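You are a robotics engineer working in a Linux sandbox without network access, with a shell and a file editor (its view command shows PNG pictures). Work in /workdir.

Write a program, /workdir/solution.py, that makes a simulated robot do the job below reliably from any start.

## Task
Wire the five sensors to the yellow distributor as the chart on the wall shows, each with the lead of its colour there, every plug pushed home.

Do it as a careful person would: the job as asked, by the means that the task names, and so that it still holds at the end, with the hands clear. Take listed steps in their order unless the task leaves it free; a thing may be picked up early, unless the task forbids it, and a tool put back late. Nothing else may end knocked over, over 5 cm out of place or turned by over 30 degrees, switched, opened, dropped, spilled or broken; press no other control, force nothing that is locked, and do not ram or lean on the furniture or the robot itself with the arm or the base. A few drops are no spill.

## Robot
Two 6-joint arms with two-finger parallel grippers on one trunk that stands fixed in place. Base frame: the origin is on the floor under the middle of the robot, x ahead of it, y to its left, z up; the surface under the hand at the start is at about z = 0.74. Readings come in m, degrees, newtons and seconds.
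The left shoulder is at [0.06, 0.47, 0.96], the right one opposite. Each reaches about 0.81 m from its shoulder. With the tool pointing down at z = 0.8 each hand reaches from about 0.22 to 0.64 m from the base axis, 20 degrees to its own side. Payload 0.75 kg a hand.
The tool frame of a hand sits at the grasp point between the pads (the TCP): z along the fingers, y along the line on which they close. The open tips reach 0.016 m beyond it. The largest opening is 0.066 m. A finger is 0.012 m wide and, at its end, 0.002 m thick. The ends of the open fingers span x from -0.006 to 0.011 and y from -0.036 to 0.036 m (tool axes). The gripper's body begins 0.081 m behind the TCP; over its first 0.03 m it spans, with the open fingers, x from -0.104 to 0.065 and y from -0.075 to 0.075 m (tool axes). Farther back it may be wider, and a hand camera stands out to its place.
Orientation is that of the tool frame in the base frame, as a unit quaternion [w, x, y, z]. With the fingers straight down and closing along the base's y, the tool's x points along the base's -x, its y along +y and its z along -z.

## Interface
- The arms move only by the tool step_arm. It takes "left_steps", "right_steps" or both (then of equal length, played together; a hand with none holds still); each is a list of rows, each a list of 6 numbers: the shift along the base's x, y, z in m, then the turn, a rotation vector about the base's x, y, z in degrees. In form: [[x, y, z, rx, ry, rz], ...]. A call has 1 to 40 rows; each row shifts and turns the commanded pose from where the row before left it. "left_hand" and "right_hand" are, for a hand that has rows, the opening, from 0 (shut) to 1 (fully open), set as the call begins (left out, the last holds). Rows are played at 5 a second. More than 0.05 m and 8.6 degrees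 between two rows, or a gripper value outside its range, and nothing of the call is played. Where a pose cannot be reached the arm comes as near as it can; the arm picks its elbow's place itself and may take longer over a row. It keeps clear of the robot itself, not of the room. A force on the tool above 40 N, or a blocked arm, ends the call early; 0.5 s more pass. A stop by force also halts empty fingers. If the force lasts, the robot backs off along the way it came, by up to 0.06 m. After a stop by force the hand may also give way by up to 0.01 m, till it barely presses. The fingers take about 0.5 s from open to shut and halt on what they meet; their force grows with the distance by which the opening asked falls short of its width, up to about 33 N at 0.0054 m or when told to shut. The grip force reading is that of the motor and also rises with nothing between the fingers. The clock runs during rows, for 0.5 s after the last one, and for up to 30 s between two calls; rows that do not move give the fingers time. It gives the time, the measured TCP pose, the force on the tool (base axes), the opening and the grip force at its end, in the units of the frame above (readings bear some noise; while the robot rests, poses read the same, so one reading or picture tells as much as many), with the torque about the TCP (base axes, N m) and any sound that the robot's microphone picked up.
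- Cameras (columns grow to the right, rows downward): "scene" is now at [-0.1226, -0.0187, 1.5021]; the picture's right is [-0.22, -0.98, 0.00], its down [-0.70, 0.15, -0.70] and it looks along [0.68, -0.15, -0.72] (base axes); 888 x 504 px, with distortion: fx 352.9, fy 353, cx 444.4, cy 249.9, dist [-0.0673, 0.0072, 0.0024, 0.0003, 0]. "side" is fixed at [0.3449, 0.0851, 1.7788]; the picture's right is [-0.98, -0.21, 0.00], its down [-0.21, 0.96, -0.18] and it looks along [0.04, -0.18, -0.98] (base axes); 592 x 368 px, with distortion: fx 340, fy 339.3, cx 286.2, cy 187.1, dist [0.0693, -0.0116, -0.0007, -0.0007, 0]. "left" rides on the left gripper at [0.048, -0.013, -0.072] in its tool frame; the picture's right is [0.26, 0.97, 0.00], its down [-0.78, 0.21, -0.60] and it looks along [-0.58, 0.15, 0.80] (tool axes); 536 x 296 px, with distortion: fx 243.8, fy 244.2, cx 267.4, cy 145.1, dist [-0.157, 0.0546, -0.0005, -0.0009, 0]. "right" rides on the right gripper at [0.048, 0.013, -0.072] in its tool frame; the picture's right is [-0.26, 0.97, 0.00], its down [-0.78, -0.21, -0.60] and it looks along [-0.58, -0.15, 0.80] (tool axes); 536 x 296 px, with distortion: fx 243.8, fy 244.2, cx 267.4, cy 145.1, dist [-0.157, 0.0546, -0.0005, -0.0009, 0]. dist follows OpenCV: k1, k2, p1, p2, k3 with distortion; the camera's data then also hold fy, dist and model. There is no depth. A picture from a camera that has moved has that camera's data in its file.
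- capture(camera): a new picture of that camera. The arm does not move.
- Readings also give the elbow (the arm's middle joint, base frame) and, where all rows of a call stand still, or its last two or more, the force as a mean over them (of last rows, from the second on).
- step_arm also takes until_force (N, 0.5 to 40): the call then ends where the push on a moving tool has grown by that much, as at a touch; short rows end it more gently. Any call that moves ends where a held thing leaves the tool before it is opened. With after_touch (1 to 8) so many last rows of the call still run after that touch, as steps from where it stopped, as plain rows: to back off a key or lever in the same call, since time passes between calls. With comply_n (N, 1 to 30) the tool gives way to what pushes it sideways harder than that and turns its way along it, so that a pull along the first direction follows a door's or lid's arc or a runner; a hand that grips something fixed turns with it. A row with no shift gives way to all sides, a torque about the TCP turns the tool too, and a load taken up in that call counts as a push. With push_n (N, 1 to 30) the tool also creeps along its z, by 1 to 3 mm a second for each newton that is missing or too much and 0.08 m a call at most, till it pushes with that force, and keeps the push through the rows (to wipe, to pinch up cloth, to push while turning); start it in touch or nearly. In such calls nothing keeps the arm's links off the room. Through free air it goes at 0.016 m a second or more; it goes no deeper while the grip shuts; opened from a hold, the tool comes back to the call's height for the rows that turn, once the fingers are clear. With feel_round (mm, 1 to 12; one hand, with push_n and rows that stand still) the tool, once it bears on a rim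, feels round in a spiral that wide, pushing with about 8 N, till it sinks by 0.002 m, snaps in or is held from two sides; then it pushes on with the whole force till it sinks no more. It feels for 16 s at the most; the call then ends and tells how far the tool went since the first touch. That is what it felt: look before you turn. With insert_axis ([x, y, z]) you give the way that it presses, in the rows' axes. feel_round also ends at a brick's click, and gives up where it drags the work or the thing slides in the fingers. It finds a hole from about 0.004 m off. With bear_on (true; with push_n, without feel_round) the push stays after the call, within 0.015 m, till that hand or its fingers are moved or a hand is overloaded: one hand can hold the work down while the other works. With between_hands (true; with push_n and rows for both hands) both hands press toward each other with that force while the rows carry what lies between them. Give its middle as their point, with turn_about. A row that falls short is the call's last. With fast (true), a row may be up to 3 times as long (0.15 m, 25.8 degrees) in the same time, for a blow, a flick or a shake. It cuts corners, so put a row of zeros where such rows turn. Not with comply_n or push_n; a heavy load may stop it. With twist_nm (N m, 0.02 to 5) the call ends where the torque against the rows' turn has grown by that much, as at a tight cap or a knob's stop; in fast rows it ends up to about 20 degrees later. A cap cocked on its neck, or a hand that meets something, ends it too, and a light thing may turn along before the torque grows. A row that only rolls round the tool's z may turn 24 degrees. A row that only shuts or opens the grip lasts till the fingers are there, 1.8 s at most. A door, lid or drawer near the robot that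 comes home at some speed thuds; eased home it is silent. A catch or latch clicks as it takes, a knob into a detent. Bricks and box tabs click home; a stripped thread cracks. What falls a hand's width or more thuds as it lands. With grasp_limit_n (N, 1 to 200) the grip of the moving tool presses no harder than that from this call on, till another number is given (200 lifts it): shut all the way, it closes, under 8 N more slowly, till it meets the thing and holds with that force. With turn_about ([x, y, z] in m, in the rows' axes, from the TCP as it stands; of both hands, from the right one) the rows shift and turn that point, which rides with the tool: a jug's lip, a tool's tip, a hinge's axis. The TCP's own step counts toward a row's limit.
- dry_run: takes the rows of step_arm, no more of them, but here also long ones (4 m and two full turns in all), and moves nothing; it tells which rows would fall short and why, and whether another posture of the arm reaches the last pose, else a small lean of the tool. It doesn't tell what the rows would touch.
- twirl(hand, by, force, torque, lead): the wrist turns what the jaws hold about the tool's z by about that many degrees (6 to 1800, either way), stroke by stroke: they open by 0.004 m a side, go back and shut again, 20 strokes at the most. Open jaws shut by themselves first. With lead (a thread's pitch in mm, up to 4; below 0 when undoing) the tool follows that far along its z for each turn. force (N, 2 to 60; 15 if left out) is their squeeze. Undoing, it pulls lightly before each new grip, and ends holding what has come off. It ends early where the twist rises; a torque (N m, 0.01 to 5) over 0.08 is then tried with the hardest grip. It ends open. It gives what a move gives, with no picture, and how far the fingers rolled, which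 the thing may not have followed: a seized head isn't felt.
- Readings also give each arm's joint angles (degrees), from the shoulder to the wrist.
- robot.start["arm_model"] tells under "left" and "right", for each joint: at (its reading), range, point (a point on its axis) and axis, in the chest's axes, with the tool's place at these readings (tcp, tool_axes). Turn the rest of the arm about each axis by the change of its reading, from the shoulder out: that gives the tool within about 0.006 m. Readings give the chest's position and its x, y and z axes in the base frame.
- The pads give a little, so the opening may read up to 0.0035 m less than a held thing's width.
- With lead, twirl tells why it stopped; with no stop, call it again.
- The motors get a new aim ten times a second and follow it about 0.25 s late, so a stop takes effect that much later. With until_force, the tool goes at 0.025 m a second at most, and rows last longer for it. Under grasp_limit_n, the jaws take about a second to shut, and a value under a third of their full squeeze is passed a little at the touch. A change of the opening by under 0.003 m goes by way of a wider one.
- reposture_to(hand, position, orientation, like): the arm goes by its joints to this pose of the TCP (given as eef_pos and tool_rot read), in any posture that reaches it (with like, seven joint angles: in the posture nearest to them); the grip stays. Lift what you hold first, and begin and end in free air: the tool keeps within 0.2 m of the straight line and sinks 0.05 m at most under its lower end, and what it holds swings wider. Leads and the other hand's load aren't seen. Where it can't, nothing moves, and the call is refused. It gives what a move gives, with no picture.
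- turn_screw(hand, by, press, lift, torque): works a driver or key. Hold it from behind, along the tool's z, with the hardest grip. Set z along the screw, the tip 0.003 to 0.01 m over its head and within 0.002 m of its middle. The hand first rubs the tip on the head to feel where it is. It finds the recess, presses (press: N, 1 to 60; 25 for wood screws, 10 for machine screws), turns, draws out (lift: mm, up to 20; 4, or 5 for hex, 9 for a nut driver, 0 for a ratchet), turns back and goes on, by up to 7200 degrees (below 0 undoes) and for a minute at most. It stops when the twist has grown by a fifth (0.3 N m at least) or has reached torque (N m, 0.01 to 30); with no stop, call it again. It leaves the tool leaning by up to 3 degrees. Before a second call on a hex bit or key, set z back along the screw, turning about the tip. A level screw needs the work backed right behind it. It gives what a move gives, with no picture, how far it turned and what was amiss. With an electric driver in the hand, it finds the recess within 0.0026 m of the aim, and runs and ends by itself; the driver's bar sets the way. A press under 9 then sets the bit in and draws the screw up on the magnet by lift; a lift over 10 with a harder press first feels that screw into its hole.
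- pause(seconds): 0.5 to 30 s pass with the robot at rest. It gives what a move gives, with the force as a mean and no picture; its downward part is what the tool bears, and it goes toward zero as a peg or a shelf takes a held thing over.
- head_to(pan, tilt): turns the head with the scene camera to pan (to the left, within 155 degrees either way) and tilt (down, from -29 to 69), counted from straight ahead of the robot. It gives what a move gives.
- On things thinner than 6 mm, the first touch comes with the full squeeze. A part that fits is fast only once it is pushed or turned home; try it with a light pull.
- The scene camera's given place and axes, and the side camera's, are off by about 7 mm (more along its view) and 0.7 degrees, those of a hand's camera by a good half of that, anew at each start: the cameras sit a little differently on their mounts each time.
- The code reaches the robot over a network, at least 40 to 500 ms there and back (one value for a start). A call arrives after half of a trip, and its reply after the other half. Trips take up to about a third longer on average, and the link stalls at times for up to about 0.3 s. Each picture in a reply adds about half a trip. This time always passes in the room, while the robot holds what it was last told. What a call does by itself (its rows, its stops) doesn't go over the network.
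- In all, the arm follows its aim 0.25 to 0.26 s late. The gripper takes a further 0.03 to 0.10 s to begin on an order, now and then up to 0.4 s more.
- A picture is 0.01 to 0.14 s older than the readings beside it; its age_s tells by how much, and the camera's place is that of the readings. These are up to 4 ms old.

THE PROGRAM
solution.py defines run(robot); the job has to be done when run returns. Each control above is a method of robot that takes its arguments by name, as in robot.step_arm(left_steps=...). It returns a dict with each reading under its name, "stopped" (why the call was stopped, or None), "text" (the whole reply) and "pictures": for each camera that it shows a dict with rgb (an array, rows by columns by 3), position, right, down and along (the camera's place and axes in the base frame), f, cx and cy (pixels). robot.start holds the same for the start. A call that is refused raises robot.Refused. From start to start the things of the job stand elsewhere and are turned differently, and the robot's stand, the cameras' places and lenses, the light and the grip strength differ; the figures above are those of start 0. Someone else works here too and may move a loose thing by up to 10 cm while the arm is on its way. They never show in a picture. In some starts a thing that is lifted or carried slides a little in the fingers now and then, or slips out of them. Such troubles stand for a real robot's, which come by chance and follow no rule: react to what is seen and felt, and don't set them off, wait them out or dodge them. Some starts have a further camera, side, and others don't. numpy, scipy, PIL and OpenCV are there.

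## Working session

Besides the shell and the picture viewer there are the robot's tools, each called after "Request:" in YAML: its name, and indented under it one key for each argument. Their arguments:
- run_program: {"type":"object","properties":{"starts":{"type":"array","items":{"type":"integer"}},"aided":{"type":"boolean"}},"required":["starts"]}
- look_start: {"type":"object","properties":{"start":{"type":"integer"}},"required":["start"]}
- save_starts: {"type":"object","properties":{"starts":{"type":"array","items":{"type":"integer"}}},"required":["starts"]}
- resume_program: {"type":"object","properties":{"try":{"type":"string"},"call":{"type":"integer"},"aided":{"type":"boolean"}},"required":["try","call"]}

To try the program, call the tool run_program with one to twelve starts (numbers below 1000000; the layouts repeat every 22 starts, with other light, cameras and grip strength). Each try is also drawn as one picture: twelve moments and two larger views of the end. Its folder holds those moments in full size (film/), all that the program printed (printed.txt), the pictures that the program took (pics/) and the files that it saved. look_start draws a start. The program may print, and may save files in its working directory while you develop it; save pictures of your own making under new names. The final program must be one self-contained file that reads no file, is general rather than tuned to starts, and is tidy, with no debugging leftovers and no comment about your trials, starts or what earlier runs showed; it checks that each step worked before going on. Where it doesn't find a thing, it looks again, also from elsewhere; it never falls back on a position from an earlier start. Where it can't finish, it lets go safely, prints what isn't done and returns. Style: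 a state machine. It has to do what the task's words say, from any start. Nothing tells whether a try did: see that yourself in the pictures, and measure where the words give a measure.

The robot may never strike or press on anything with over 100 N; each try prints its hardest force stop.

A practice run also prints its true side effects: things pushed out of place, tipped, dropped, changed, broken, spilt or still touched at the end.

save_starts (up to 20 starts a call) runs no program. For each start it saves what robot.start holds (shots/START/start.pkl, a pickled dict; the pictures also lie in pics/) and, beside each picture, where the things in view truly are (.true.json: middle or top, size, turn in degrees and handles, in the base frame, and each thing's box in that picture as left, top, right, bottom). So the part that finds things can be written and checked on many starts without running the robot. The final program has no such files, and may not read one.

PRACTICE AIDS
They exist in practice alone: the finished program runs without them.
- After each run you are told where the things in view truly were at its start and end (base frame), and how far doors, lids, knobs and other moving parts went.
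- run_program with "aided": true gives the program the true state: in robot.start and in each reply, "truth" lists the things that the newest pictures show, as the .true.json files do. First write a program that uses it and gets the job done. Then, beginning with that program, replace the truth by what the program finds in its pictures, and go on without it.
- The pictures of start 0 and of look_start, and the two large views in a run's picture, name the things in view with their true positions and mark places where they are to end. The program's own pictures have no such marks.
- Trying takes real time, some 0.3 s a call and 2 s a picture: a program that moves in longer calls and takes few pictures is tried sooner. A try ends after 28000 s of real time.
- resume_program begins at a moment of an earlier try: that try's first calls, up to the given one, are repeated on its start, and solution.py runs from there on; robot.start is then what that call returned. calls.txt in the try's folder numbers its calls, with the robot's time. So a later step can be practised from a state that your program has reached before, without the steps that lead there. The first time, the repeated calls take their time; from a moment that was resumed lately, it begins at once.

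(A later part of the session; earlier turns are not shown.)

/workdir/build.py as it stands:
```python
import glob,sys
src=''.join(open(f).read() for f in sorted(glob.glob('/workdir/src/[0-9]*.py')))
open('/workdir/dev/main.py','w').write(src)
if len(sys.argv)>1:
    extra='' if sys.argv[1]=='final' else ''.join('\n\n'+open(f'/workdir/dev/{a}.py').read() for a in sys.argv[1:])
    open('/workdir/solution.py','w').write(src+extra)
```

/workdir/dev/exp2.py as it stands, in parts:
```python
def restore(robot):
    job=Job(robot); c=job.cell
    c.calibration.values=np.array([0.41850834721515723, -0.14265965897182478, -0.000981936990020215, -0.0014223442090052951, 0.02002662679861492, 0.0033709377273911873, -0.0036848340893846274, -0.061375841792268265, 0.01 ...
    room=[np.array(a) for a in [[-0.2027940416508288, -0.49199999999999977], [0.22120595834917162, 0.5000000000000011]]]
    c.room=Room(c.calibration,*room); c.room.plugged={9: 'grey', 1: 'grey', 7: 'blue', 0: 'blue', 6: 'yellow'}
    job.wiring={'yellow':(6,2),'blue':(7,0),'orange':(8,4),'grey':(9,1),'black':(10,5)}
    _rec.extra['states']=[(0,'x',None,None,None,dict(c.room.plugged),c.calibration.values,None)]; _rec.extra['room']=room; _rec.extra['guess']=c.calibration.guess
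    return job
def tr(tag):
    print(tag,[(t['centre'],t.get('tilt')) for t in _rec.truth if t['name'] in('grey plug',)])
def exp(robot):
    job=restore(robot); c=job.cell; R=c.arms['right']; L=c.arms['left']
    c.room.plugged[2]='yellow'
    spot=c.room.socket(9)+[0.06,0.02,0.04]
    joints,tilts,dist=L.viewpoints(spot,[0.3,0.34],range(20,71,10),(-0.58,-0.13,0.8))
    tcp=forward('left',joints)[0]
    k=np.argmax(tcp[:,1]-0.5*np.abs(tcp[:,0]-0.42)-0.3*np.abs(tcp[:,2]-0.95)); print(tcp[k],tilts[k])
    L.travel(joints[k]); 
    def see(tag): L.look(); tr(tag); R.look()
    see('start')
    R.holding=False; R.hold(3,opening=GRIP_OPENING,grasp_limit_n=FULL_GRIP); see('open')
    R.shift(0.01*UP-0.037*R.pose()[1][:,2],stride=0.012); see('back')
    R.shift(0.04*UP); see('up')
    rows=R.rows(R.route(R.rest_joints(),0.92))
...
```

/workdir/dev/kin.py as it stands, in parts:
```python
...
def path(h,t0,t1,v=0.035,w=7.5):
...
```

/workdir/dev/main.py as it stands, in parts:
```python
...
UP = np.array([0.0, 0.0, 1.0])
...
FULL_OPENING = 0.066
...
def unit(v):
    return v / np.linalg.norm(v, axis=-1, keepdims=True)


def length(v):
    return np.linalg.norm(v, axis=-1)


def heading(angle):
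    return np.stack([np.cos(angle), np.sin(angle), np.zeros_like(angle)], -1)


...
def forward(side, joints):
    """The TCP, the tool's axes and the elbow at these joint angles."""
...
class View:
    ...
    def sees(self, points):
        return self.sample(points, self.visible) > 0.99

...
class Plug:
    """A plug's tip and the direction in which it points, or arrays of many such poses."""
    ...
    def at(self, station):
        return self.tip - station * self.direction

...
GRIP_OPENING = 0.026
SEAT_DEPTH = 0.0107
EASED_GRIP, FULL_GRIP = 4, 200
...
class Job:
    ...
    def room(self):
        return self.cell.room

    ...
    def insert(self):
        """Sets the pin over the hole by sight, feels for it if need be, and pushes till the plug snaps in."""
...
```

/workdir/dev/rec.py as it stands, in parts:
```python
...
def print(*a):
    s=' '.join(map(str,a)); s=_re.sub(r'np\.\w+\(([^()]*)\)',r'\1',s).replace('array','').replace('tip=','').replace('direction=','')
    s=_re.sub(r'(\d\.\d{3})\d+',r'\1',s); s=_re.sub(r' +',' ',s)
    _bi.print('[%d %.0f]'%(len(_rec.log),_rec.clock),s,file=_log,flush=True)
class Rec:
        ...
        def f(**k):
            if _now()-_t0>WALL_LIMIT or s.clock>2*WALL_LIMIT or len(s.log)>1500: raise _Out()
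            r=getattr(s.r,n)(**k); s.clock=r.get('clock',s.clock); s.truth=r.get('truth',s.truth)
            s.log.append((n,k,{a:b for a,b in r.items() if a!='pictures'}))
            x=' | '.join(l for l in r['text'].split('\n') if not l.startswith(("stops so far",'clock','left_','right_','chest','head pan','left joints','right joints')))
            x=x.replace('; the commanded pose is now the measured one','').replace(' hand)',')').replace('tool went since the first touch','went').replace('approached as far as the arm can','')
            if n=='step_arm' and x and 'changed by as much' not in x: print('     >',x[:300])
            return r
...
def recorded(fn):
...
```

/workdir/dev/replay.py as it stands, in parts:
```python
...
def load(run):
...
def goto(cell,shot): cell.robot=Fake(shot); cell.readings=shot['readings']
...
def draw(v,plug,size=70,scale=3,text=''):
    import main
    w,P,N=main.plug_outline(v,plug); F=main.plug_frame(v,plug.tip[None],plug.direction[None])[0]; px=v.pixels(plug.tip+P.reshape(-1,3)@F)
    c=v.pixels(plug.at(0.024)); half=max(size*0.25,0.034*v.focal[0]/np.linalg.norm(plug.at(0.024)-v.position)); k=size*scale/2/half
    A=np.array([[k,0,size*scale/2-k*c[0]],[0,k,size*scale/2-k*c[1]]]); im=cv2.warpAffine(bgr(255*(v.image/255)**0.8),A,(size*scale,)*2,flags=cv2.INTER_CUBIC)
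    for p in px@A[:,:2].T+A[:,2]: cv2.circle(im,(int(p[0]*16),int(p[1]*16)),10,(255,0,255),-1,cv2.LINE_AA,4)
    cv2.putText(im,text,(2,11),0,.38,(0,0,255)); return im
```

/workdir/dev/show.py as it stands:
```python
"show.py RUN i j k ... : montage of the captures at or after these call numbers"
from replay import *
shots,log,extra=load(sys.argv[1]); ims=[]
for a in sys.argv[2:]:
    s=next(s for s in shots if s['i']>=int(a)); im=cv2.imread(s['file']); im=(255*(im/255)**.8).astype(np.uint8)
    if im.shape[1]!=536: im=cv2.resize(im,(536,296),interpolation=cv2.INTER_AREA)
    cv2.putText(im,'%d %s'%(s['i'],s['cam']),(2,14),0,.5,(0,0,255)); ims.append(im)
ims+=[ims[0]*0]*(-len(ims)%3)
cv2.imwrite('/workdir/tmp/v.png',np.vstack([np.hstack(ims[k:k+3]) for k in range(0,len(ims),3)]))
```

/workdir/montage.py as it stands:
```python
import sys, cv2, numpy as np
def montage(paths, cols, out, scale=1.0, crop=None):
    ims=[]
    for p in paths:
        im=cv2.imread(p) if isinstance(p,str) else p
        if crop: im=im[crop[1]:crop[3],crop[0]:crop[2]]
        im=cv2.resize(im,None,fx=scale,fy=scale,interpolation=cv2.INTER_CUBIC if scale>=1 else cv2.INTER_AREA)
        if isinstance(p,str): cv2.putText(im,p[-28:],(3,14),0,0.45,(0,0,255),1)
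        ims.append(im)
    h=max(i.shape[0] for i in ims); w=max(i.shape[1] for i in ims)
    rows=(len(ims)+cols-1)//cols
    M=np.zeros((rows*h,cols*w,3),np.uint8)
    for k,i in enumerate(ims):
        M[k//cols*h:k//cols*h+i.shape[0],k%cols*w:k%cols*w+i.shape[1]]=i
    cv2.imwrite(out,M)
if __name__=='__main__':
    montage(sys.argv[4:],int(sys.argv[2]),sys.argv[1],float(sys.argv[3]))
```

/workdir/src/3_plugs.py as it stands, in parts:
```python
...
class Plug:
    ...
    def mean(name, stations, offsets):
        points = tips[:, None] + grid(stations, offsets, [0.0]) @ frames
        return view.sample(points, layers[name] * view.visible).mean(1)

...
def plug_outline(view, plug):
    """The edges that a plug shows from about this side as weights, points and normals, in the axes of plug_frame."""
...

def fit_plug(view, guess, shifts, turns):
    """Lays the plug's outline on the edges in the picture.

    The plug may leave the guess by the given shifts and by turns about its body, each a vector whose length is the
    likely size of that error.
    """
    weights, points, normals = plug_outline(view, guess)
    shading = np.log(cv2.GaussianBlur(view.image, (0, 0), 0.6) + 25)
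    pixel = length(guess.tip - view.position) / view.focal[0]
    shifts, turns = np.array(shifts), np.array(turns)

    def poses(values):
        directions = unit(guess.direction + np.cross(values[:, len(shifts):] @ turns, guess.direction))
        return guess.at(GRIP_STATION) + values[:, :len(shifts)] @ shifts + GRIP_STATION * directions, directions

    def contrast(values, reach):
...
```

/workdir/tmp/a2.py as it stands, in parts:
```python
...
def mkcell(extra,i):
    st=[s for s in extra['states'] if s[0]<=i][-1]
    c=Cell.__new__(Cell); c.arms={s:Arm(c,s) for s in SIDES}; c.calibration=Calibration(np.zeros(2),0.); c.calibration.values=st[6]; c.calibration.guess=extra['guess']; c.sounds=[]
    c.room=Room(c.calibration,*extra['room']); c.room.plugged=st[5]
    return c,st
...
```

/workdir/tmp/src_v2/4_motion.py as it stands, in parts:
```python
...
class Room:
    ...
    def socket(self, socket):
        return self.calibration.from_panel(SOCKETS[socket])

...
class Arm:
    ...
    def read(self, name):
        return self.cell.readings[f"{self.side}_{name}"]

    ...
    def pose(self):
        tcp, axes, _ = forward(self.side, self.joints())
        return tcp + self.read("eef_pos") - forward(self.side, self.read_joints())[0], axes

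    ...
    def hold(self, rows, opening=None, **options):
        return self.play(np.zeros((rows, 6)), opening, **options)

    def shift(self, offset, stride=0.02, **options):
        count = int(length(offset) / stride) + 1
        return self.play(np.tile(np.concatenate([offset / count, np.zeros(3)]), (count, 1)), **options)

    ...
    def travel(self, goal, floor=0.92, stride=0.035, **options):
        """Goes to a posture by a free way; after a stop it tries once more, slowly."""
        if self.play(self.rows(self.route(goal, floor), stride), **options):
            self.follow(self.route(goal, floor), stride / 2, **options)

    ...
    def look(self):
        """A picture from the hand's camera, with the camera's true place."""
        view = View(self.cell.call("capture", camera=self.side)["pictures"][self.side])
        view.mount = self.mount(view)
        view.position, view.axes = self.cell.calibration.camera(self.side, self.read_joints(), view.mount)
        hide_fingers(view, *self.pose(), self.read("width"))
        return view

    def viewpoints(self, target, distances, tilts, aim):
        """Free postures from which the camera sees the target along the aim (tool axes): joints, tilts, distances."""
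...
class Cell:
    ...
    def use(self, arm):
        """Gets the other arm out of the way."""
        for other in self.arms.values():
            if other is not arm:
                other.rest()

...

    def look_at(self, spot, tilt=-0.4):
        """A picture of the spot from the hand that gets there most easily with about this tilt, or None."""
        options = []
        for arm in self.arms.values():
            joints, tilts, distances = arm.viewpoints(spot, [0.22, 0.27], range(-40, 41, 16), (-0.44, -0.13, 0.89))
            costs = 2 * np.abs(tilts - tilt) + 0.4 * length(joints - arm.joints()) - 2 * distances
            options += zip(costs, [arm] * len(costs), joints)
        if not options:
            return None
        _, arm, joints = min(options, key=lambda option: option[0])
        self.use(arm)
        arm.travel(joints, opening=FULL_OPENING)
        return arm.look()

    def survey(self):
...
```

```bash
cd /workdir; cat runs/013_start12/log.txt | cut -c1-200; ls runs/013_start12/pics | tr '\n' ' '; python - <<'E'
import cv2,glob,numpy as np
fs=sorted(glob.glob('/workdir/runs/013_start12/pics/*_left.png'))
fs=[f for f in fs if not f.split('/')[-1].startswith('000')][:9]
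ims=[cv2.putText(cv2.imread(f),f.split('/')[-1],(2,14),0,.5,(0,0,255)) for f in fs]
cv2.imwrite('/workdir/tmp/v.png',np.vstack([np.hstack(ims[k:k+3]) for k in range(0,9,3)]))
E
```

```text
[0 0] [0.447 0.057 0.871] 0.698
[2 640] start [([0.534, -0.092, 0.786], 2), ([0.419, -0.204, 0.787], 1)]
[4 642]  > right hand out of reach, : row 1 (row 1: the arm can't take that pose from this posture; short by 0.0 m and 3.0 degrees)
[5 642] open [([0.534, -0.092, 0.786], 2), ([0.419, -0.204, 0.787], 1)]
[8 644] back [([0.535, -0.093, 0.785], 3), ([0.411, -0.214, 0.789], 36)]
[11 646] up [([0.535, -0.093, 0.785], 3), ([0.412, -0.227, 0.785], 65)]
[14 648] rest 0 [ 0.512 -0.175 0.894] [([0.535, -0.093, 0.785], 3), ([0.421, -0.244, 0.837], 44)]
[17 651] rest 3 [ 0.483 -0.214 0.938] [([0.535, -0.093, 0.785], 3), ([0.402, -0.289, 0.895], 14)]
[19 653]  > heard: thud
[20 653] rest 6 [ 0.444 -0.272 0.963] [([0.535, -0.093, 0.785], 3), ([0.479, -0.265, 0.751], 90)]
[23 655] rest 9 [ 0.399 -0.329 0.983] [([0.535, -0.093, 0.785], 3), ([0.479, -0.265, 0.751], 90)]
[26 658] rest [([0.535, -0.093, 0.785], 3), ([0.479, -0.265, 0.751], 90)]
[28 663] right 0.872 0.261
[31 668] view [([0.535, -0.093, 0.785], 3), ([0.479, -0.265, 0.751], 90)]
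[31 668] right 0.872 0.261
[34 673] view [([0.535, -0.093, 0.785], 3), ([0.479, -0.265, 0.751], 90)]
[34 673] right 0.610 0.261
[37 678] view [([0.535, -0.093, 0.785], 3), ([0.479, -0.265, 0.751], 90)]
[37 678] right 0.785 0.261
[40 682] view [([0.535, -0.093, 0.785], 3), ([0.479, -0.265, 0.751], 90)]
[41 686] left 0.872 -0.261
[44 692] view [([0.535, -0.093, 0.785], 3), ([0.479, -0.265, 0.751], 90)]
[44 692] left 0.610 -0.785
[47 697] view [([0.535, -0.093, 0.785], 3), ([0.479, -0.265, 0.751], 90)]
[47 697] left 0.610 -0.261
[50 701] view [([0.535, -0.093, 0.785], 3), ([0.479, -0.265, 0.751], 90)]
[50 701] left 0.785 -0.261
[53 705] view [([0.535, -0.093, 0.785], 3), ([0.479, -0.265, 0.751], 90)]
[54 711] END
[54 711] wall 83 cpu 1
321_left.json 321_left.png 322_right.json 322_right.png 324_left.json 324_left.png 325_right.json 325_right.png 327_left.json 327_left.png 328_right.json 328_right.png 330_left.json 330_left.png 331_right.json 331_right.png 333_left.json 333_left.png 334_right.json 334_right.png 336_left.json 336_left.png 338_right.json 338_right.png 340_left.json 340_left.png 341_right.json 341_right.png 343_left.json 343_left.png 344_right.json 344_right.png 346_left.json 346_left.png 347_right.json 347_right.png 351_right.json 351_right.png 354_right.json 354_right.png 357_right.json 357_right.png 360_right.json 360_right.png 365_left.json 365_left.png 368_left.json 368_left.png 371_left.json 371_left.png 374_left.json 374_left.png 
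```

View /workdir/tmp/v.png

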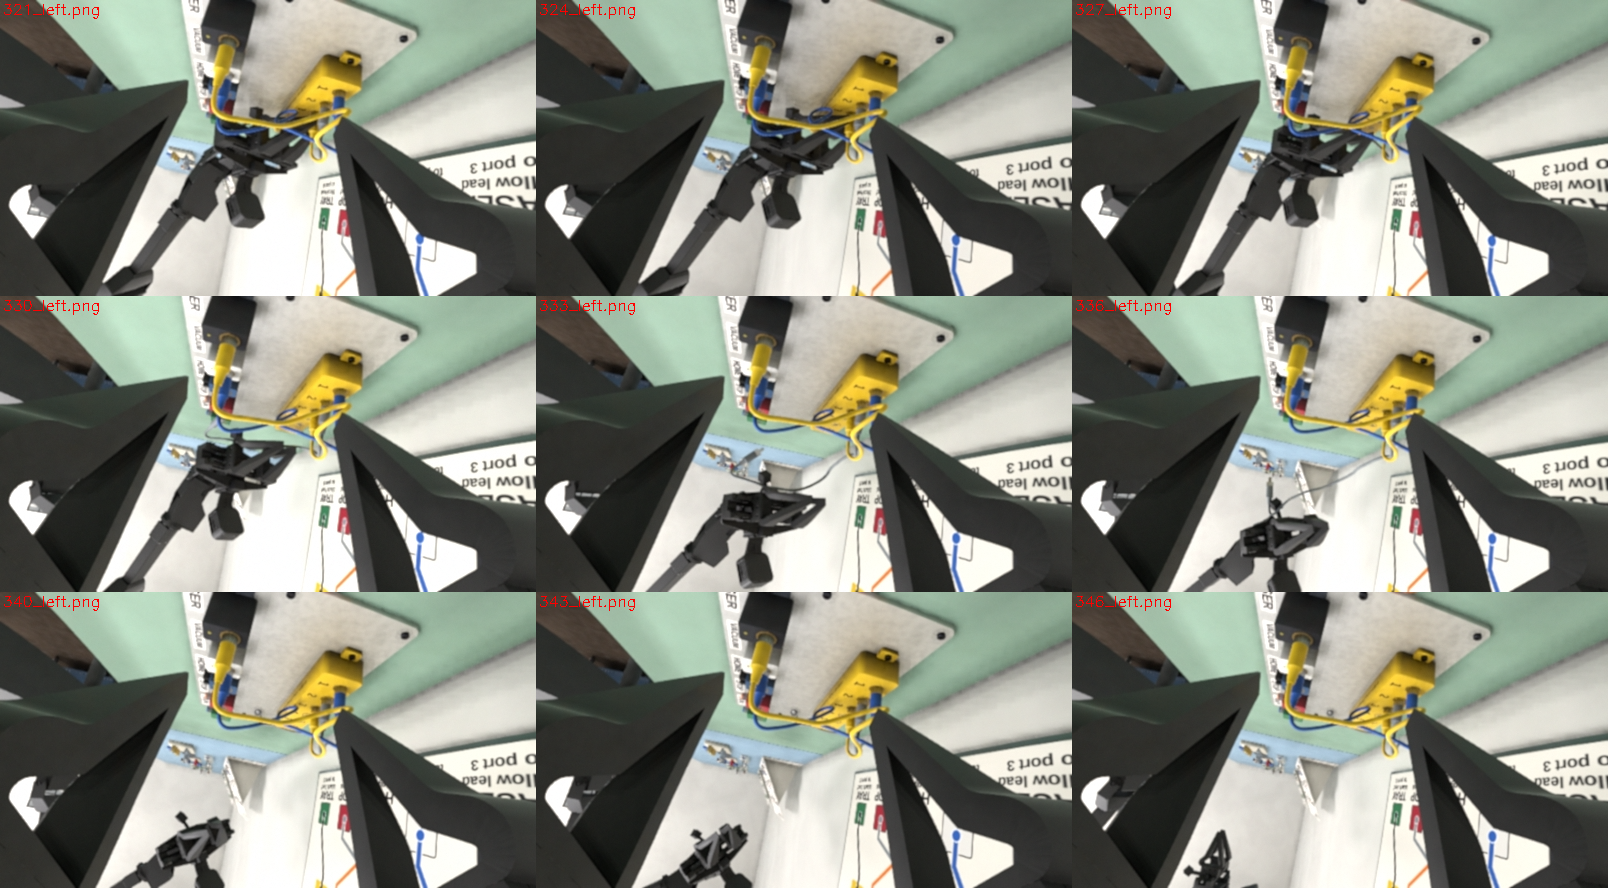

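```bash
cd /workdir && export OMP_NUM_THREADS=1 && python - <<'E'
import cv2,glob,numpy as np
fs=[f'/workdir/runs/013_start12/pics/{n}.png' for n in '351_right 354_right 357_right 360_right 365_left 371_left'.split()]
ims=[cv2.putText(cv2.imread(f),f.split('/')[-1],(2,14),0,.5,(0,0,255)) for f in fs]
cv2.imwrite('/workdir/tmp/v.png',np.vstack([np.hstack(ims[k:k+3]) for k in range(0,6,3)]))
E
```

```text
(no output)
```

View /workdir/tmp/v.png

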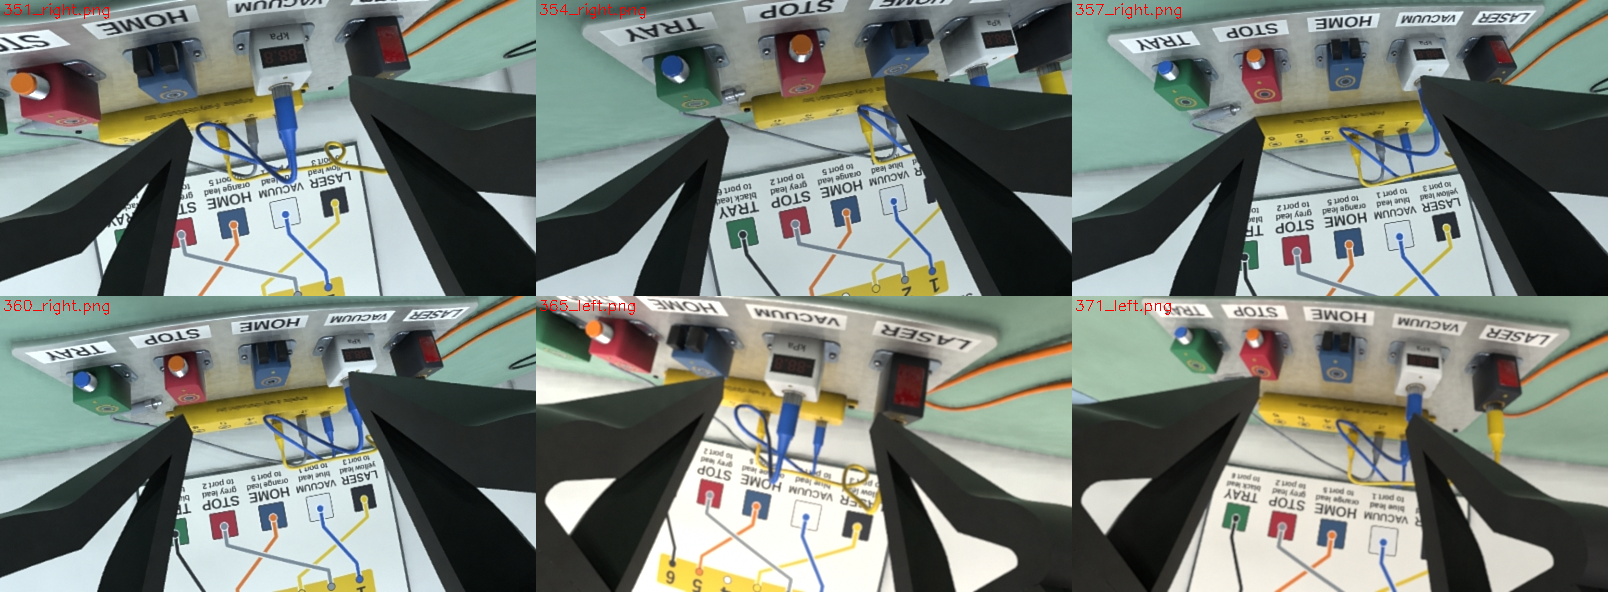

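```bash
cd /workdir && export OMP_NUM_THREADS=1 && cat tmp/h5.py; python tmp/h5.py
```

```text
import sys; sys.path.insert(0,'/workdir/tmp')
from a2 import *
shots,log,extra=load('011_start12')
for s in shots:
    if s['i']>110: print(s['i'],[(x['centre'],x.get('tilt')) for x in s['truth'] if x['name']=='grey plug' and x['centre'][0]<.45],end='; ')
print()
import glob
for run in sorted(glob.glob('/workdir/runs/01[01]_*')):
    run=run.split('/')[-1]; shots,log,extra=load(run)
    for i,t in events(run,'landing'):
        h=nums(t); p=Plug(h[:3],unit(h[3:6])); c,st=mkcell(extra,i); sock=c.room.socket(st[3])
        nx=[q for q in extra['states'] if q[0]>i and q[1] in('release','recover','reseat')]
        if not nx or nx[0][1]!='release': continue
        s=next((s for s in shots if s['i']>nx[0][0] and s['truth'] and len([x for x in s['truth'] if x['name']==st[2]+' plug'])==2),None)
        if s is None: continue
        x=max([x for x in s['truth'] if x['name']==st[2]+' plug'],key=lambda x:length(np.array(x['centre'])-sock)); q=np.array(x['centre'])+[.005,0,0]
        a=(p.at(.0245)-sock)[:2]; b=(q-sock)[:2]
        print(run,i,st[2],st[3],'plan r %.0f a %.0f'%(length(a)*1e3,np.degrees(np.arctan2(a[1],a[0]))),'true r %.0f a %.0f'%(length(b)*1e3,np.degrees(np.arctan2(b[1],b[0]))),p.at(.0245)[:2].round(3).tolist(),q.round(3).tolist(),x.get('tilt'),'az',events(run,'carry')[[e[0] for e in events(run,'carry')].index(i)][1][:5])
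114 [([0.247, -0.213, 0.746], 90), ([0.419, -0.204, 0.787], 1)]; 116 [([0.247, -0.213, 0.746], 90), ([0.419, -0.204, 0.787], 1)]; 121 [([0.247, -0.213, 0.746], 90), ([0.419, -0.204, 0.787], 1)]; 124 [([0.419, -0.204, 0.787], 0)]; 128 [([0.419, -0.204, 0.787], 0)]; 139 [([0.419, -0.204, 0.787], 0)]; 141 [([0.419, -0.204, 0.787], 0)]; 143 [([0.419, -0.204, 0.787], 0)]; 149 [([0.419, -0.204, 0.787], 0)]; 154 [([0.419, -0.204, 0.787], 0)]; 159 [([0.419, -0.204, 0.787], 0)]; 171 [([0.419, -0.204, 0.787], 0)]; 174 [([0.419, -0.204, 0.787], 0)]; 181 [([0.419, -0.204, 0.787], 0)]; 190 [([0.419, -0.204, 0.787], 0)]; 194 [([0.419, -0.204, 0.787], 0)]; 196 [([0.419, -0.204, 0.787], 0)]; 202 [([0.419, -0.204, 0.787], 0)]; 205 [([0.419, -0.204, 0.787], 0)]; 208 [([0.419, -0.204, 0.787], 0)]; 218 [([0.419, -0.204, 0.787], 0)]; 220 [([0.419, -0.204, 0.787], 0)]; 222 [([0.419, -0.204, 0.787], 0)]; 226 [([0.419, -0.204, 0.787], 0)]; 231 [([0.419, -0.204, 0.787], 0)]; 236 [([0.419, -0.204, 0.787], 0)]; 246 [([0.419, -0.204, 0.787], 0)]; 248 [([0.419, -0.204, 0.787], 0)]; 253 [([0.419, -0.204, 0.787], 0)]; 261 [([0.419, -0.204, 0.787], 0)]; 264 [([0.419, -0.204, 0.787], 0)]; 266 [([0.419, -0.204, 0.787], 0)]; 279 [([0.417, -0.207, 0.792], 9)]; 281 [([0.417, -0.207, 0.792], 9)]; 283 [([0.417, -0.207, 0.792], 9)]; 
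010_start0 68 grey 9 plan r 175 a -128 true r 153 a -121 [0.268, -0.3] [0.298, -0.293, 0.748] 98 az 0.0 1
010_start0 340 blue 7 plan r 175 a 128 true r 168 a 135 [0.271, 0.104] [0.261, 0.086, 0.75] 72 az -20.0
010_start1 123 yellow 6 plan r 120 a 40 true r 178 a 40 [0.416, 0.117] [0.46, 0.155, 0.746] 90 az 25.0 
010_start1 230 blue 7 plan r 175 a 56 true r 184 a 43 [0.422, 0.122] [0.459, 0.102, 0.748] 82 az -5.0 
010_start1 346 orange 4 plan r 175 a -96 true r 194 a -99 [0.423, -0.31] [0.411, -0.327, 0.746] 90 az 0.0 1
010_start1 446 black 10 plan r 175 a -48 true r 189 a -40 [0.442, -0.346] [0.469, -0.337, 0.746] 90 az -14.9
010_start12 65 grey 9 plan r 175 a 176 true r 138 a 160 [0.243, -0.194] [0.288, -0.159, 0.746] 90 az -5.0 
010_start12 162 yellow 6 plan r 175 a -152 true r 113 a -159 [0.263, -0.096] [0.312, -0.054, 0.746] 90 az 5.0 1
010_start12 285 blue 7 plan r 175 a 160 true r 169 a 171 [0.253, -0.018] [0.251, -0.051, 0.75] 76 az -20.0
010_start12 420 black 10 plan r 120 a -144 true r 101 a -172 [0.321, -0.341] [0.318, -0.284, 0.751] 68 az -14.9
010_start12 541 black 10 plan r 175 a -64 true r 118 a -71 [0.494, -0.427] [0.456, -0.381, 0.746] 90 az 70.0 
010_start18 124 yellow 6 plan r 150 a -136 true r 209 a -123 [0.265, 0.033] [0.258, -0.037, 0.746] 90 az 40.0 
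010_start18 181 black 10 plan r 175 a 128 true r 146 a 115 [0.265, 0.02] [0.312, 0.014, 0.747] 85 az -40.0
010_start18 346 blue 0 plan r 175 a 88 true r 178 a 77 [0.495, 0.265] [0.53, 0.262, 0.747] 86 az 0.0 1
010_start3 60 grey 9 plan r 175 a 176 true r 107 a 160 [0.249, -0.192] [0.323, -0.168, 0.746] 90 az -10.0
010_start3 414 black 10 plan r 175 a -64 true r 184 a -55 [0.5, -0.426] [0.529, -0.419, 0.746] 90 az -14.9
010_start3 467 blue 7 plan r 175 a 144 true r 149 a 152 [0.283, 0.027] [0.292, -0.007, 0.747] 85 az -25.0
010_start7 62 grey 9 plan r 174 a -56 true r 181 a -49 [0.469, -0.248] [0.492, -0.239, 0.748] 82 az 0.0 1
010_start7 121 blue 7 plan r 175 a 112 true r 147 a 102 [0.306, 0.187] [0.341, 0.169, 0.746] 89 az 0.0 1
010_start7 276 yellow 6 plan r 175 a -128 true r 133 a -121 [0.264, -0.049] [0.303, -0.025, 0.746] 88 az 25.0 
010_start7 501 black 10 plan r 175 a -32 true r 190 a -25 [0.52, -0.26] [0.544, -0.247, 0.746] 90 az 5.0 1
011_start1 60 grey 9 plan r 175 a -104 true r 184 a -96 [0.282, -0.321] [0.305, -0.335, 0.747] 87 az -14.9
011_start1 109 blue 7 plan r 175 a 56 true r 181 a 45 [0.421, 0.122] [0.451, 0.105, 0.748] 82 az -25.0
011_start1 190 black 10 plan r 175 a -56 true r 175 a -43 [0.422, -0.361] [0.451, -0.336, 0.748] 79 az 0.0 0
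011_start12 63 grey 9 plan r 175 a 176 true r 237 a 166 [0.243, -0.195] [0.189, -0.149, 0.723] 54 az -5.0 
011_start12 98 grey 9 plan r 175 a -168 true r 167 a -178 [0.247, -0.243] [0.252, -0.213, 0.746] 90 az -5.0 
011_start12 150 blue 7 plan r 175 a 160 true r 140 a 171 [0.254, -0.018] [0.28, -0.057, 0.748] 83 az -29.9
011_start12 227 yellow 6 plan r 175 a -160 true r 151 a -173 [0.254, -0.075] [0.269, -0.034, 0.746] 88 az 5.0 0
011_start18 66 yellow 6 plan r 175 a -120 true r 207 a -103 [0.285, -0.015] [0.325, -0.064, 0.753] 60 az 40.0 
011_start18 127 black 10 plan r 175 a 128 true r 144 a 115 [0.265, 0.019] [0.312, 0.012, 0.747] 85 az -35.0
011_start18 256 grey 9 plan r 150 a 136 true r 187 a 126 [0.265, 0.049] [0.263, 0.096, 0.751] 67 az 0.0 1
011_start7 62 grey 9 plan r 175 a -56 true r 179 a -45 [0.469, -0.25] [0.498, -0.231, 0.748] 80 az 0.0 1
011_start7 114 blue 7 plan r 175 a 112 true r 153 a 102 [0.306, 0.186] [0.34, 0.173, 0.746] 90 az 0.0 1
011_start7 173 yellow 6 plan r 175 a -128 true r 150 a -122 [0.264, -0.05] [0.293, -0.04, 0.746] 89 az 25.0 
```

```bash
cd /workdir && export OMP_NUM_THREADS=1 && cp -r src tmp/src_v3 && python - <<'E'
import re
def sub(f,a,b):
    s=open(f).read(); assert s.count(a)==1,(f,a,s.count(a)); open(f,'w').write(s.replace(a,b))
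f='src/3_plugs.py'
sub(f,'''def fit_plug(view, guess, shifts, turns):
    """Lays the plug's outline on the edges in the picture.

    The plug may leave the guess by the given shifts and by turns about its body, each a vector whose length is the
    likely size of that error.
    """
    weights, points, normals = plug_outline(view, guess)
''','''def fit_plug(view, guess, shifts, turns, hidden=0.0):
    """Lays the plug's outline, but for the hidden length at its tip, on the edges in the picture.

    The plug may leave the guess by the given shifts and by turns about its body, each a vector whose length is the
    likely size of that error.
    """
    weights, points, normals = plug_outline(view, guess)
    weights = weights * (points[..., 0].mean(1) > hidden - 0.001)
''')
f='src/4_motion.py'
sub(f,'''    def look_at(self, spot, tilt=-0.4):
        """A picture of the spot from the hand that gets there most easily with about this tilt, or None."""
        options = []
        for arm in self.arms.values():
            joints, tilts, distances = arm.viewpoints(spot, [0.22, 0.27], range(-40, 41, 16), (-0.44, -0.13, 0.89))
            costs = 2 * np.abs(tilts - tilt) + 0.4 * length(joints - arm.joints()) - 2 * distances
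            options += zip(costs, [arm] * len(costs), joints)
        if not options:
            return None
        _, arm, joints = min(options, key=lambda option: option[0])
        self.use(arm)
        arm.travel(joints, opening=FULL_OPENING)
        return arm.look()
''','''    def look_from(self, options):
        """A picture from the cheapest of these (cost, arm, joints), or None if there are none."""
        if not options:
            return None
        _, arm, joints = min(options, key=lambda option: option[0])
        self.use(arm)
        arm.travel(joints, opening=FULL_OPENING)
        arm.hold(1)
        return arm.look()

    def look_down(self, spot, tilt):
        """A picture of a spot on the table from the hand that gets there most easily with about this tilt."""
        options = []
        for arm in self.arms.values():
            joints, tilts, distances = arm.viewpoints(spot, [0.22, 0.27], range(-40, 41, 16), (-0.44, -0.13, 0.89))
            costs = 2 * np.abs(tilts - tilt) + 0.4 * length(joints - arm.joints()) - 2 * distances
            options += zip(costs, [arm] * len(costs), joints)
        return self.look_from(options)

    def look_across(self, spot, azimuth):
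        """An oblique picture toward about this azimuth, in which the spot lies beyond the fingertips."""
        options = []
        for arm in self.arms.values():
            joints, tilts, distances = arm.viewpoints(spot, [0.18, 0.2], [22, 30, 38], (-0.33, -0.09, 0.94))
            facing = unit(forward(arm.side, joints)[1][..., 2] * [1, 1, 0])
            costs = 2 * length(facing - heading(azimuth)) - tilts + 0.1 * length(joints - arm.joints()) + 5 * distances
            options += zip(costs, [arm] * len(costs), joints)
        return self.look_from(options)
''')
s=open('dev/exp2.py').read()
s=s[:s.index('def tr(')]+'''
def tr(tag):
    print(tag,[(t['name'][:3],t['centre'],t.get('tilt')) for t in _rec.truth if t['name'] in('grey plug','yellow plug')])
def exp(robot):
    job=restore(robot); c=job.cell; R=c.arms['right']; L=c.arms['left']
    c.room.plugged[2]='yellow'
    R.shift(0.006*UP,stride=0.002); R.look(); tr('pulled')
    R.holding=False; R.hold(3,opening=GRIP_OPENING,grasp_limit_n=FULL_GRIP)
    R.shift(0.04*UP,stride=0.01); R.look(); tr('up')
    R.shift(0.01*UP-0.037*R.pose()[1][:,2],stride=0.012); R.look(); tr('back')
    for k in (1,9,6,7,2):
        for az in (0.0,0.6,-0.6):
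            c.look_across(c.room.socket(k)+0.015*UP,az); tr('view %d %.1f'%(k,az))
run=recorded(exp)
'''
open('dev/exp2.py','w').write(s)
E
python build.py rec exp2
```

```text
(no output)
```

Request:
resume_program:
  try: "011_start12"
  call: 273
  aided: true

```text
start 12: the program ran to its end; ended at 714 s after 52 calls; force stops 0; side effects: none; picture: runs/014_start12/film.png
truly, at the start (base frame, m): yellow lead middle [0.419, -0.356, 0.743]; yellow plug middle [0.325, -0.325, 0.746], turned -95.0 degrees; yellow plug middle [0.321, -0.371, 0.746], turned -94.0 degrees; blue lead middle [0.52, 0.19, 0.743]; blue plug middle [0.421, 0.207, 0.746], turned -87.0 degrees; blue plug middle [0.424, 0.162, 0.746], turned -87.0 degrees; orange lead middle [0.438, 0.055, 0.743]; orange plug middle [0.354, 0.102, 0.746], turned -113.0 degrees; orange plug middle [0.336, 0.059, 0.746], turned -113.0 degrees; grey lead middle [0.51, -0.384, 0.744]; grey plug middle [0.415, -0.416, 0.746], turned -60.0 degrees; grey plug middle [0.44, -0.454, 0.746], turned -58.0 degrees; black lead middle [0.471, 0.279, 0.743]; black plug middle [0.38, 0.32, 0.746], turned -101.0 degrees; black plug middle [0.371, 0.275, 0.746], turned -101.0 degrees
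truly, at the end (base frame, m): yellow lead middle [0.499, -0.047, 0.827]; yellow plug middle [0.535, -0.124, 0.785], turned -124.0 degrees; yellow plug middle [0.419, -0.012, 0.795], turned -89.0 degrees; blue lead middle [0.493, -0.098, 0.808]; blue plug middle [0.42, -0.076, 0.79], turned -119.0 degrees; blue plug middle [0.535, -0.06, 0.785], turned -49.0 degrees; orange lead middle [0.438, 0.055, 0.743]; orange plug middle [0.354, 0.102, 0.746], turned -113.0 degrees; orange plug middle [0.336, 0.059, 0.746], turned -113.0 degrees; grey lead middle [0.507, -0.177, 0.806]; grey plug middle [0.534, -0.092, 0.786], turned -136.0 degrees; grey plug middle [0.418, -0.205, 0.788], turned -95.0 degrees; black lead middle [0.471, 0.279, 0.743]; black plug middle [0.38, 0.32, 0.746], turned -101.0 degrees; black plug middle [0.371, 0.275, 0.746], turned -101.0 degrees
```

```bash
cd /workdir && export OMP_NUM_THREADS=1 && cut -c1-220 runs/014_start12/log.txt | head -8; tail -3 runs/014_start12/log.txt | cut -c1-220; python - <<'E'
import sys; sys.path.insert(0,'/workdir/dev')
from replay import *
shots,log,extra=load('014_start12'); print([s['i'] for s in shots])
E
python dev/show.py 014_start12 9 12 15 18 21 24 27 30 33 36 39 42
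```

```text
[2 637] pulled [('yel', [0.535, -0.124, 0.785], 1), ('yel', [0.419, -0.012, 0.795], 1), ('gre', [0.534, -0.092, 0.786], 2), ('gre', [0.419, -0.204, 0.787], 1)]
[3 640]  > right hand out of reach, : row 1 (row 1: the arm can't take that pose from this posture; short by 0.0 m and 3.0 degrees)
[5 641] up [('yel', [0.535, -0.124, 0.785], 1), ('yel', [0.419, -0.012, 0.795], 1), ('gre', [0.534, -0.092, 0.786], 2), ('gre', [0.419, -0.204, 0.787], 1)]
[7 643] back [('yel', [0.535, -0.124, 0.785], 1), ('yel', [0.419, -0.012, 0.795], 1), ('gre', [0.534, -0.092, 0.786], 2), ('gre', [0.418, -0.205, 0.788], 4)]
[10 651] view 1 0.0 [('yel', [0.535, -0.124, 0.785], 1), ('yel', [0.419, -0.012, 0.795], 1), ('gre', [0.534, -0.092, 0.786], 2), ('gre', [0.418, -0.205, 0.788], 4)]
[13 655] view 1 0.6 [('yel', [0.535, -0.124, 0.785], 1), ('yel', [0.419, -0.012, 0.795], 1), ('gre', [0.534, -0.092, 0.786], 2), ('gre', [0.418, -0.205, 0.788], 4)]
[16 660] view 1 -0.6 [('yel', [0.535, -0.124, 0.785], 1), ('yel', [0.419, -0.012, 0.795], 1), ('gre', [0.534, -0.092, 0.786], 2), ('gre', [0.418, -0.205, 0.788], 4)]
[19 665] view 9 0.0 [('yel', [0.535, -0.124, 0.785], 1), ('yel', [0.419, -0.012, 0.795], 1), ('gre', [0.534, -0.092, 0.786], 2), ('gre', [0.418, -0.205, 0.788], 4)]
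[52 714] view 2 -0.6 [('yel', [0.535, -0.124, 0.785], 1), ('yel', [0.419, -0.012, 0.795], 1), ('gre', [0.534, -0.092, 0.786], 2), ('gre', [0.418, -0.205, 0.788], 4)]
[52 714] END
[52 714] wall 62 cpu 1
[2, 5, 7, 10, 13, 16, 19, 22, 25, 28, 31, 34, 37, 40, 43, 46, 49, 52]
```

View /workdir/tmp/v.png

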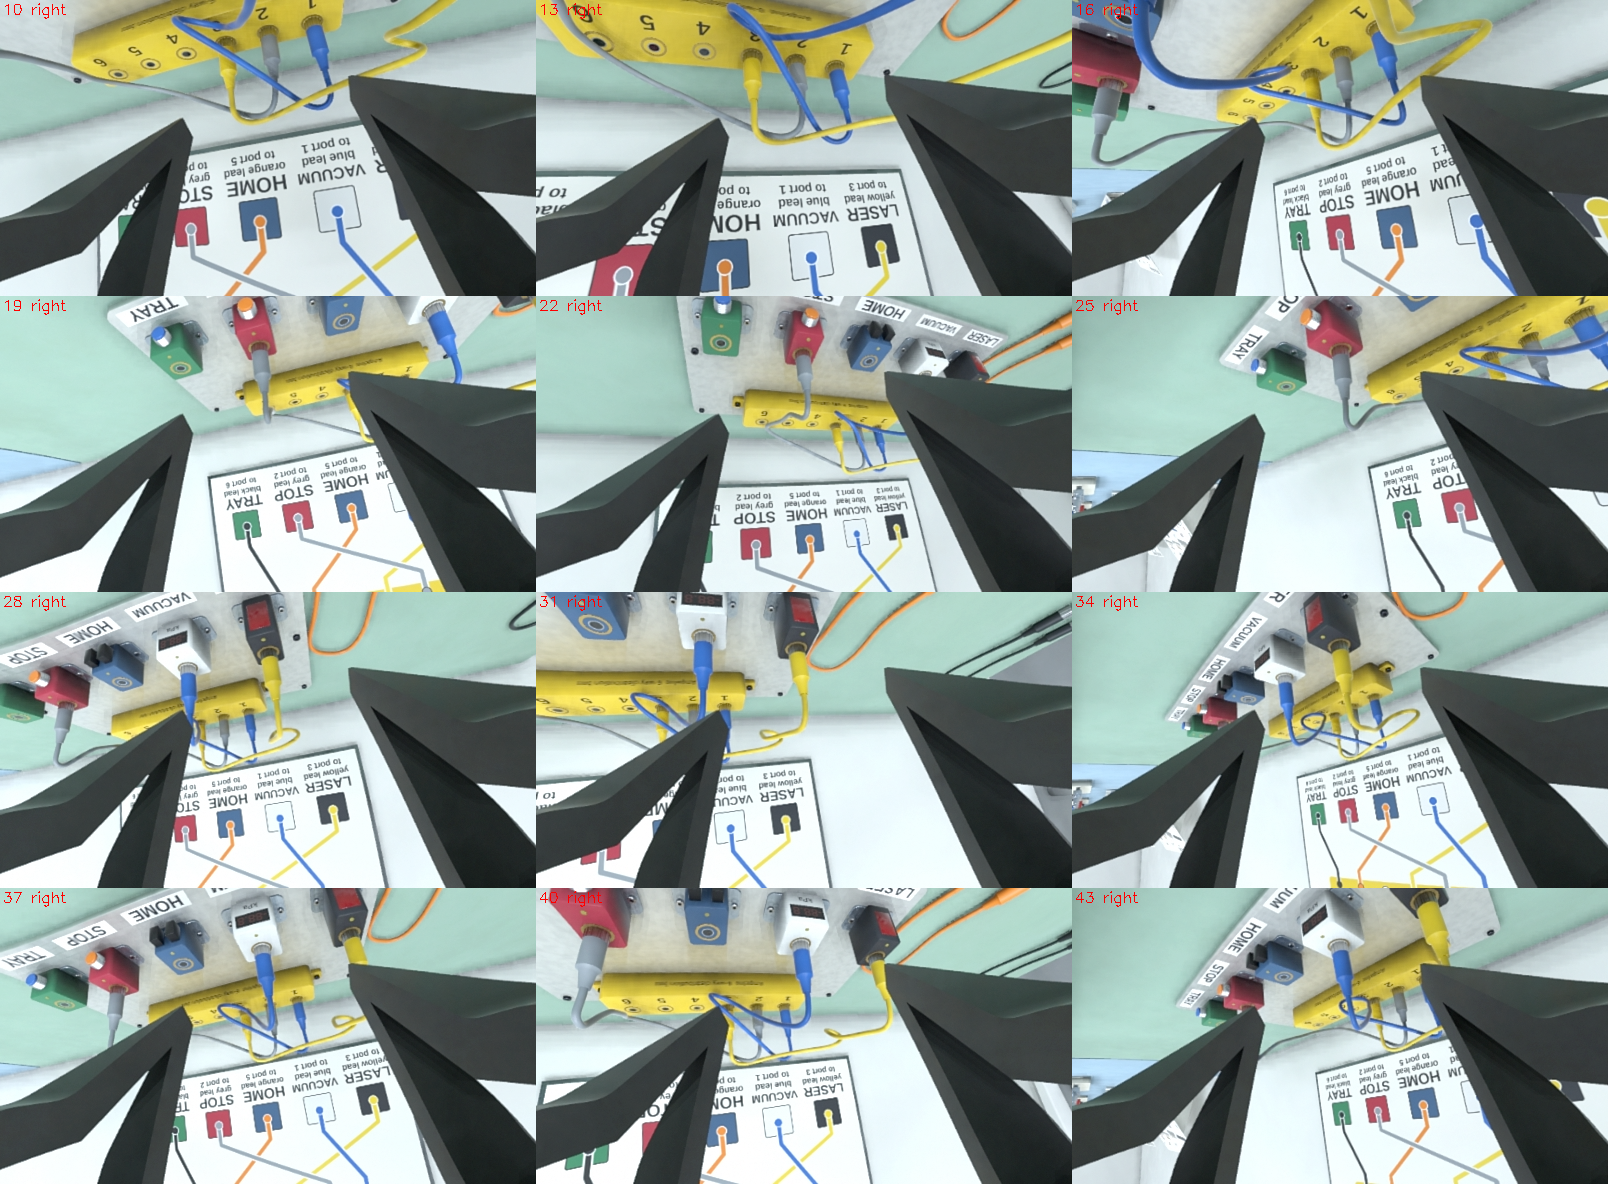

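```bash
cd /workdir && export OMP_NUM_THREADS=1 && python build.py && cat > tmp/b2.py <<'E'
import sys; sys.path.insert(0,'/workdir/tmp')
from a2 import *
def fit_standing(view,mouth):
    seated=Plug(mouth-SEAT_DEPTH*UP,-UP)
    if length(mouth-view.position)>0.26 or not view.sees(seated.at(np.linspace(0.011,0.045,6)[:,None])).all(): return None
    ray=unit(mouth-view.position); side=unit(np.cross(ray,UP))
    return fit_plug(view,Plug(seated.tip+0.002*UP,-UP),[0.003*UP,0.0012*side],[0.05*ray,0.02*side],SEAT_DEPTH)
if __name__=='__main__':
  ims=[]
  shots,log,extra=load('014_start12')
  for s in shots[3:]:
    c,st=mkcell(extra,s['i']); goto(c,s); v=c.arms[s['cam']].look(); out=[]
    for k in range(11):
        m=c.room.socket(k); p=fit_standing(v,m)
        if p is None: continue
        h=(p.at(0.0245)-m)[2]-(0.0245-SEAT_DEPTH)
        out.append('%d: %.1f t%.0f s%.2f'%(k,h*1e3,np.degrees(np.arccos(-p.direction[2])),p.score))
        if k in (0,1,2,6,7,9): ims.append(draw(v,p,size=50,scale=3,text='%d %s'%(s['i'],out[-1])))
    print(s['i'],' | '.join(out))
  ims+=[ims[0]*0]*(-len(ims)%10)
  cv2.imwrite('/workdir/tmp/v.png',np.vstack([np.hstack(ims[k:k+10]) for k in range(0,len(ims),10)]))
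E
python tmp/b2.py
```

```text
10 0: 2.0 t1 s1.57 | 1: 0.8 t1 s1.19 | 2: 1.2 t2 s1.35 | 3: -0.3 t1 s0.82 | 4: -1.0 t2 s0.99 | 5: -0.9 t2 s0.72
13 0: 2.0 t0 s1.53 | 1: 0.4 t1 s1.20 | 2: 1.2 t1 s1.32 | 3: -2.8 t0 s0.63 | 4: -6.3 t1 s0.83 | 5: -4.8 t2 s0.90
16 0: 1.7 t2 s1.40 | 1: 1.0 t1 s1.32 | 2: 1.4 t1 s1.47 | 3: 4.5 t2 s0.95 | 8: -6.2 t1 s1.14 | 9: 2.5 t3 s1.64
19 7: 2.0 t3 s1.83 | 8: 7.0 t4 s1.14 | 9: 0.1 t3 s1.39 | 10: 5.8 t1 s0.73
22 8: 6.0 t1 s1.01 | 9: -0.6 t1 s1.18 | 10: -6.6 t2 s0.88
25 9: 1.0 t3 s1.45 | 10: -1.5 t0 s0.45
28 6: 2.3 t1 s1.64 | 8: 4.0 t3 s0.94
31 6: 2.4 t1 s1.64 | 7: 4.0 t1 s1.67 | 8: 1.3 t3 s0.90
34 6: 2.7 t1 s1.40 | 7: 3.4 t2 s1.70
37 7: 3.5 t1 s1.64 | 9: 1.4 t3 s1.46
40 7: 3.4 t2 s1.68 | 8: 9.5 t2 s0.98 | 9: 1.3 t4 s1.54
43 6: 2.3 t1 s1.62 | 7: 3.5 t1 s1.64 | 8: 2.9 t2 s0.78
46 1: 0.4 t1 s1.27 | 2: 1.0 t1 s1.45 | 3: -0.3 t2 s0.82 | 5: 4.9 t1 s0.80
49 1: -0.1 t3 s1.03 | 2: 1.2 t1 s1.32 | 3: -3.8 t2 s0.74 | 4: -2.6 t0 s0.74 | 5: -3.7 t1 s0.83
52 1: 0.8 t1 s1.22 | 2: 1.4 t2 s1.40 | 3: -1.4 t0 s0.89 | 4: -3.5 t1 s0.94 | 9: 2.5 t2 s1.61 | 10: 2.0 t3 s0.93
```

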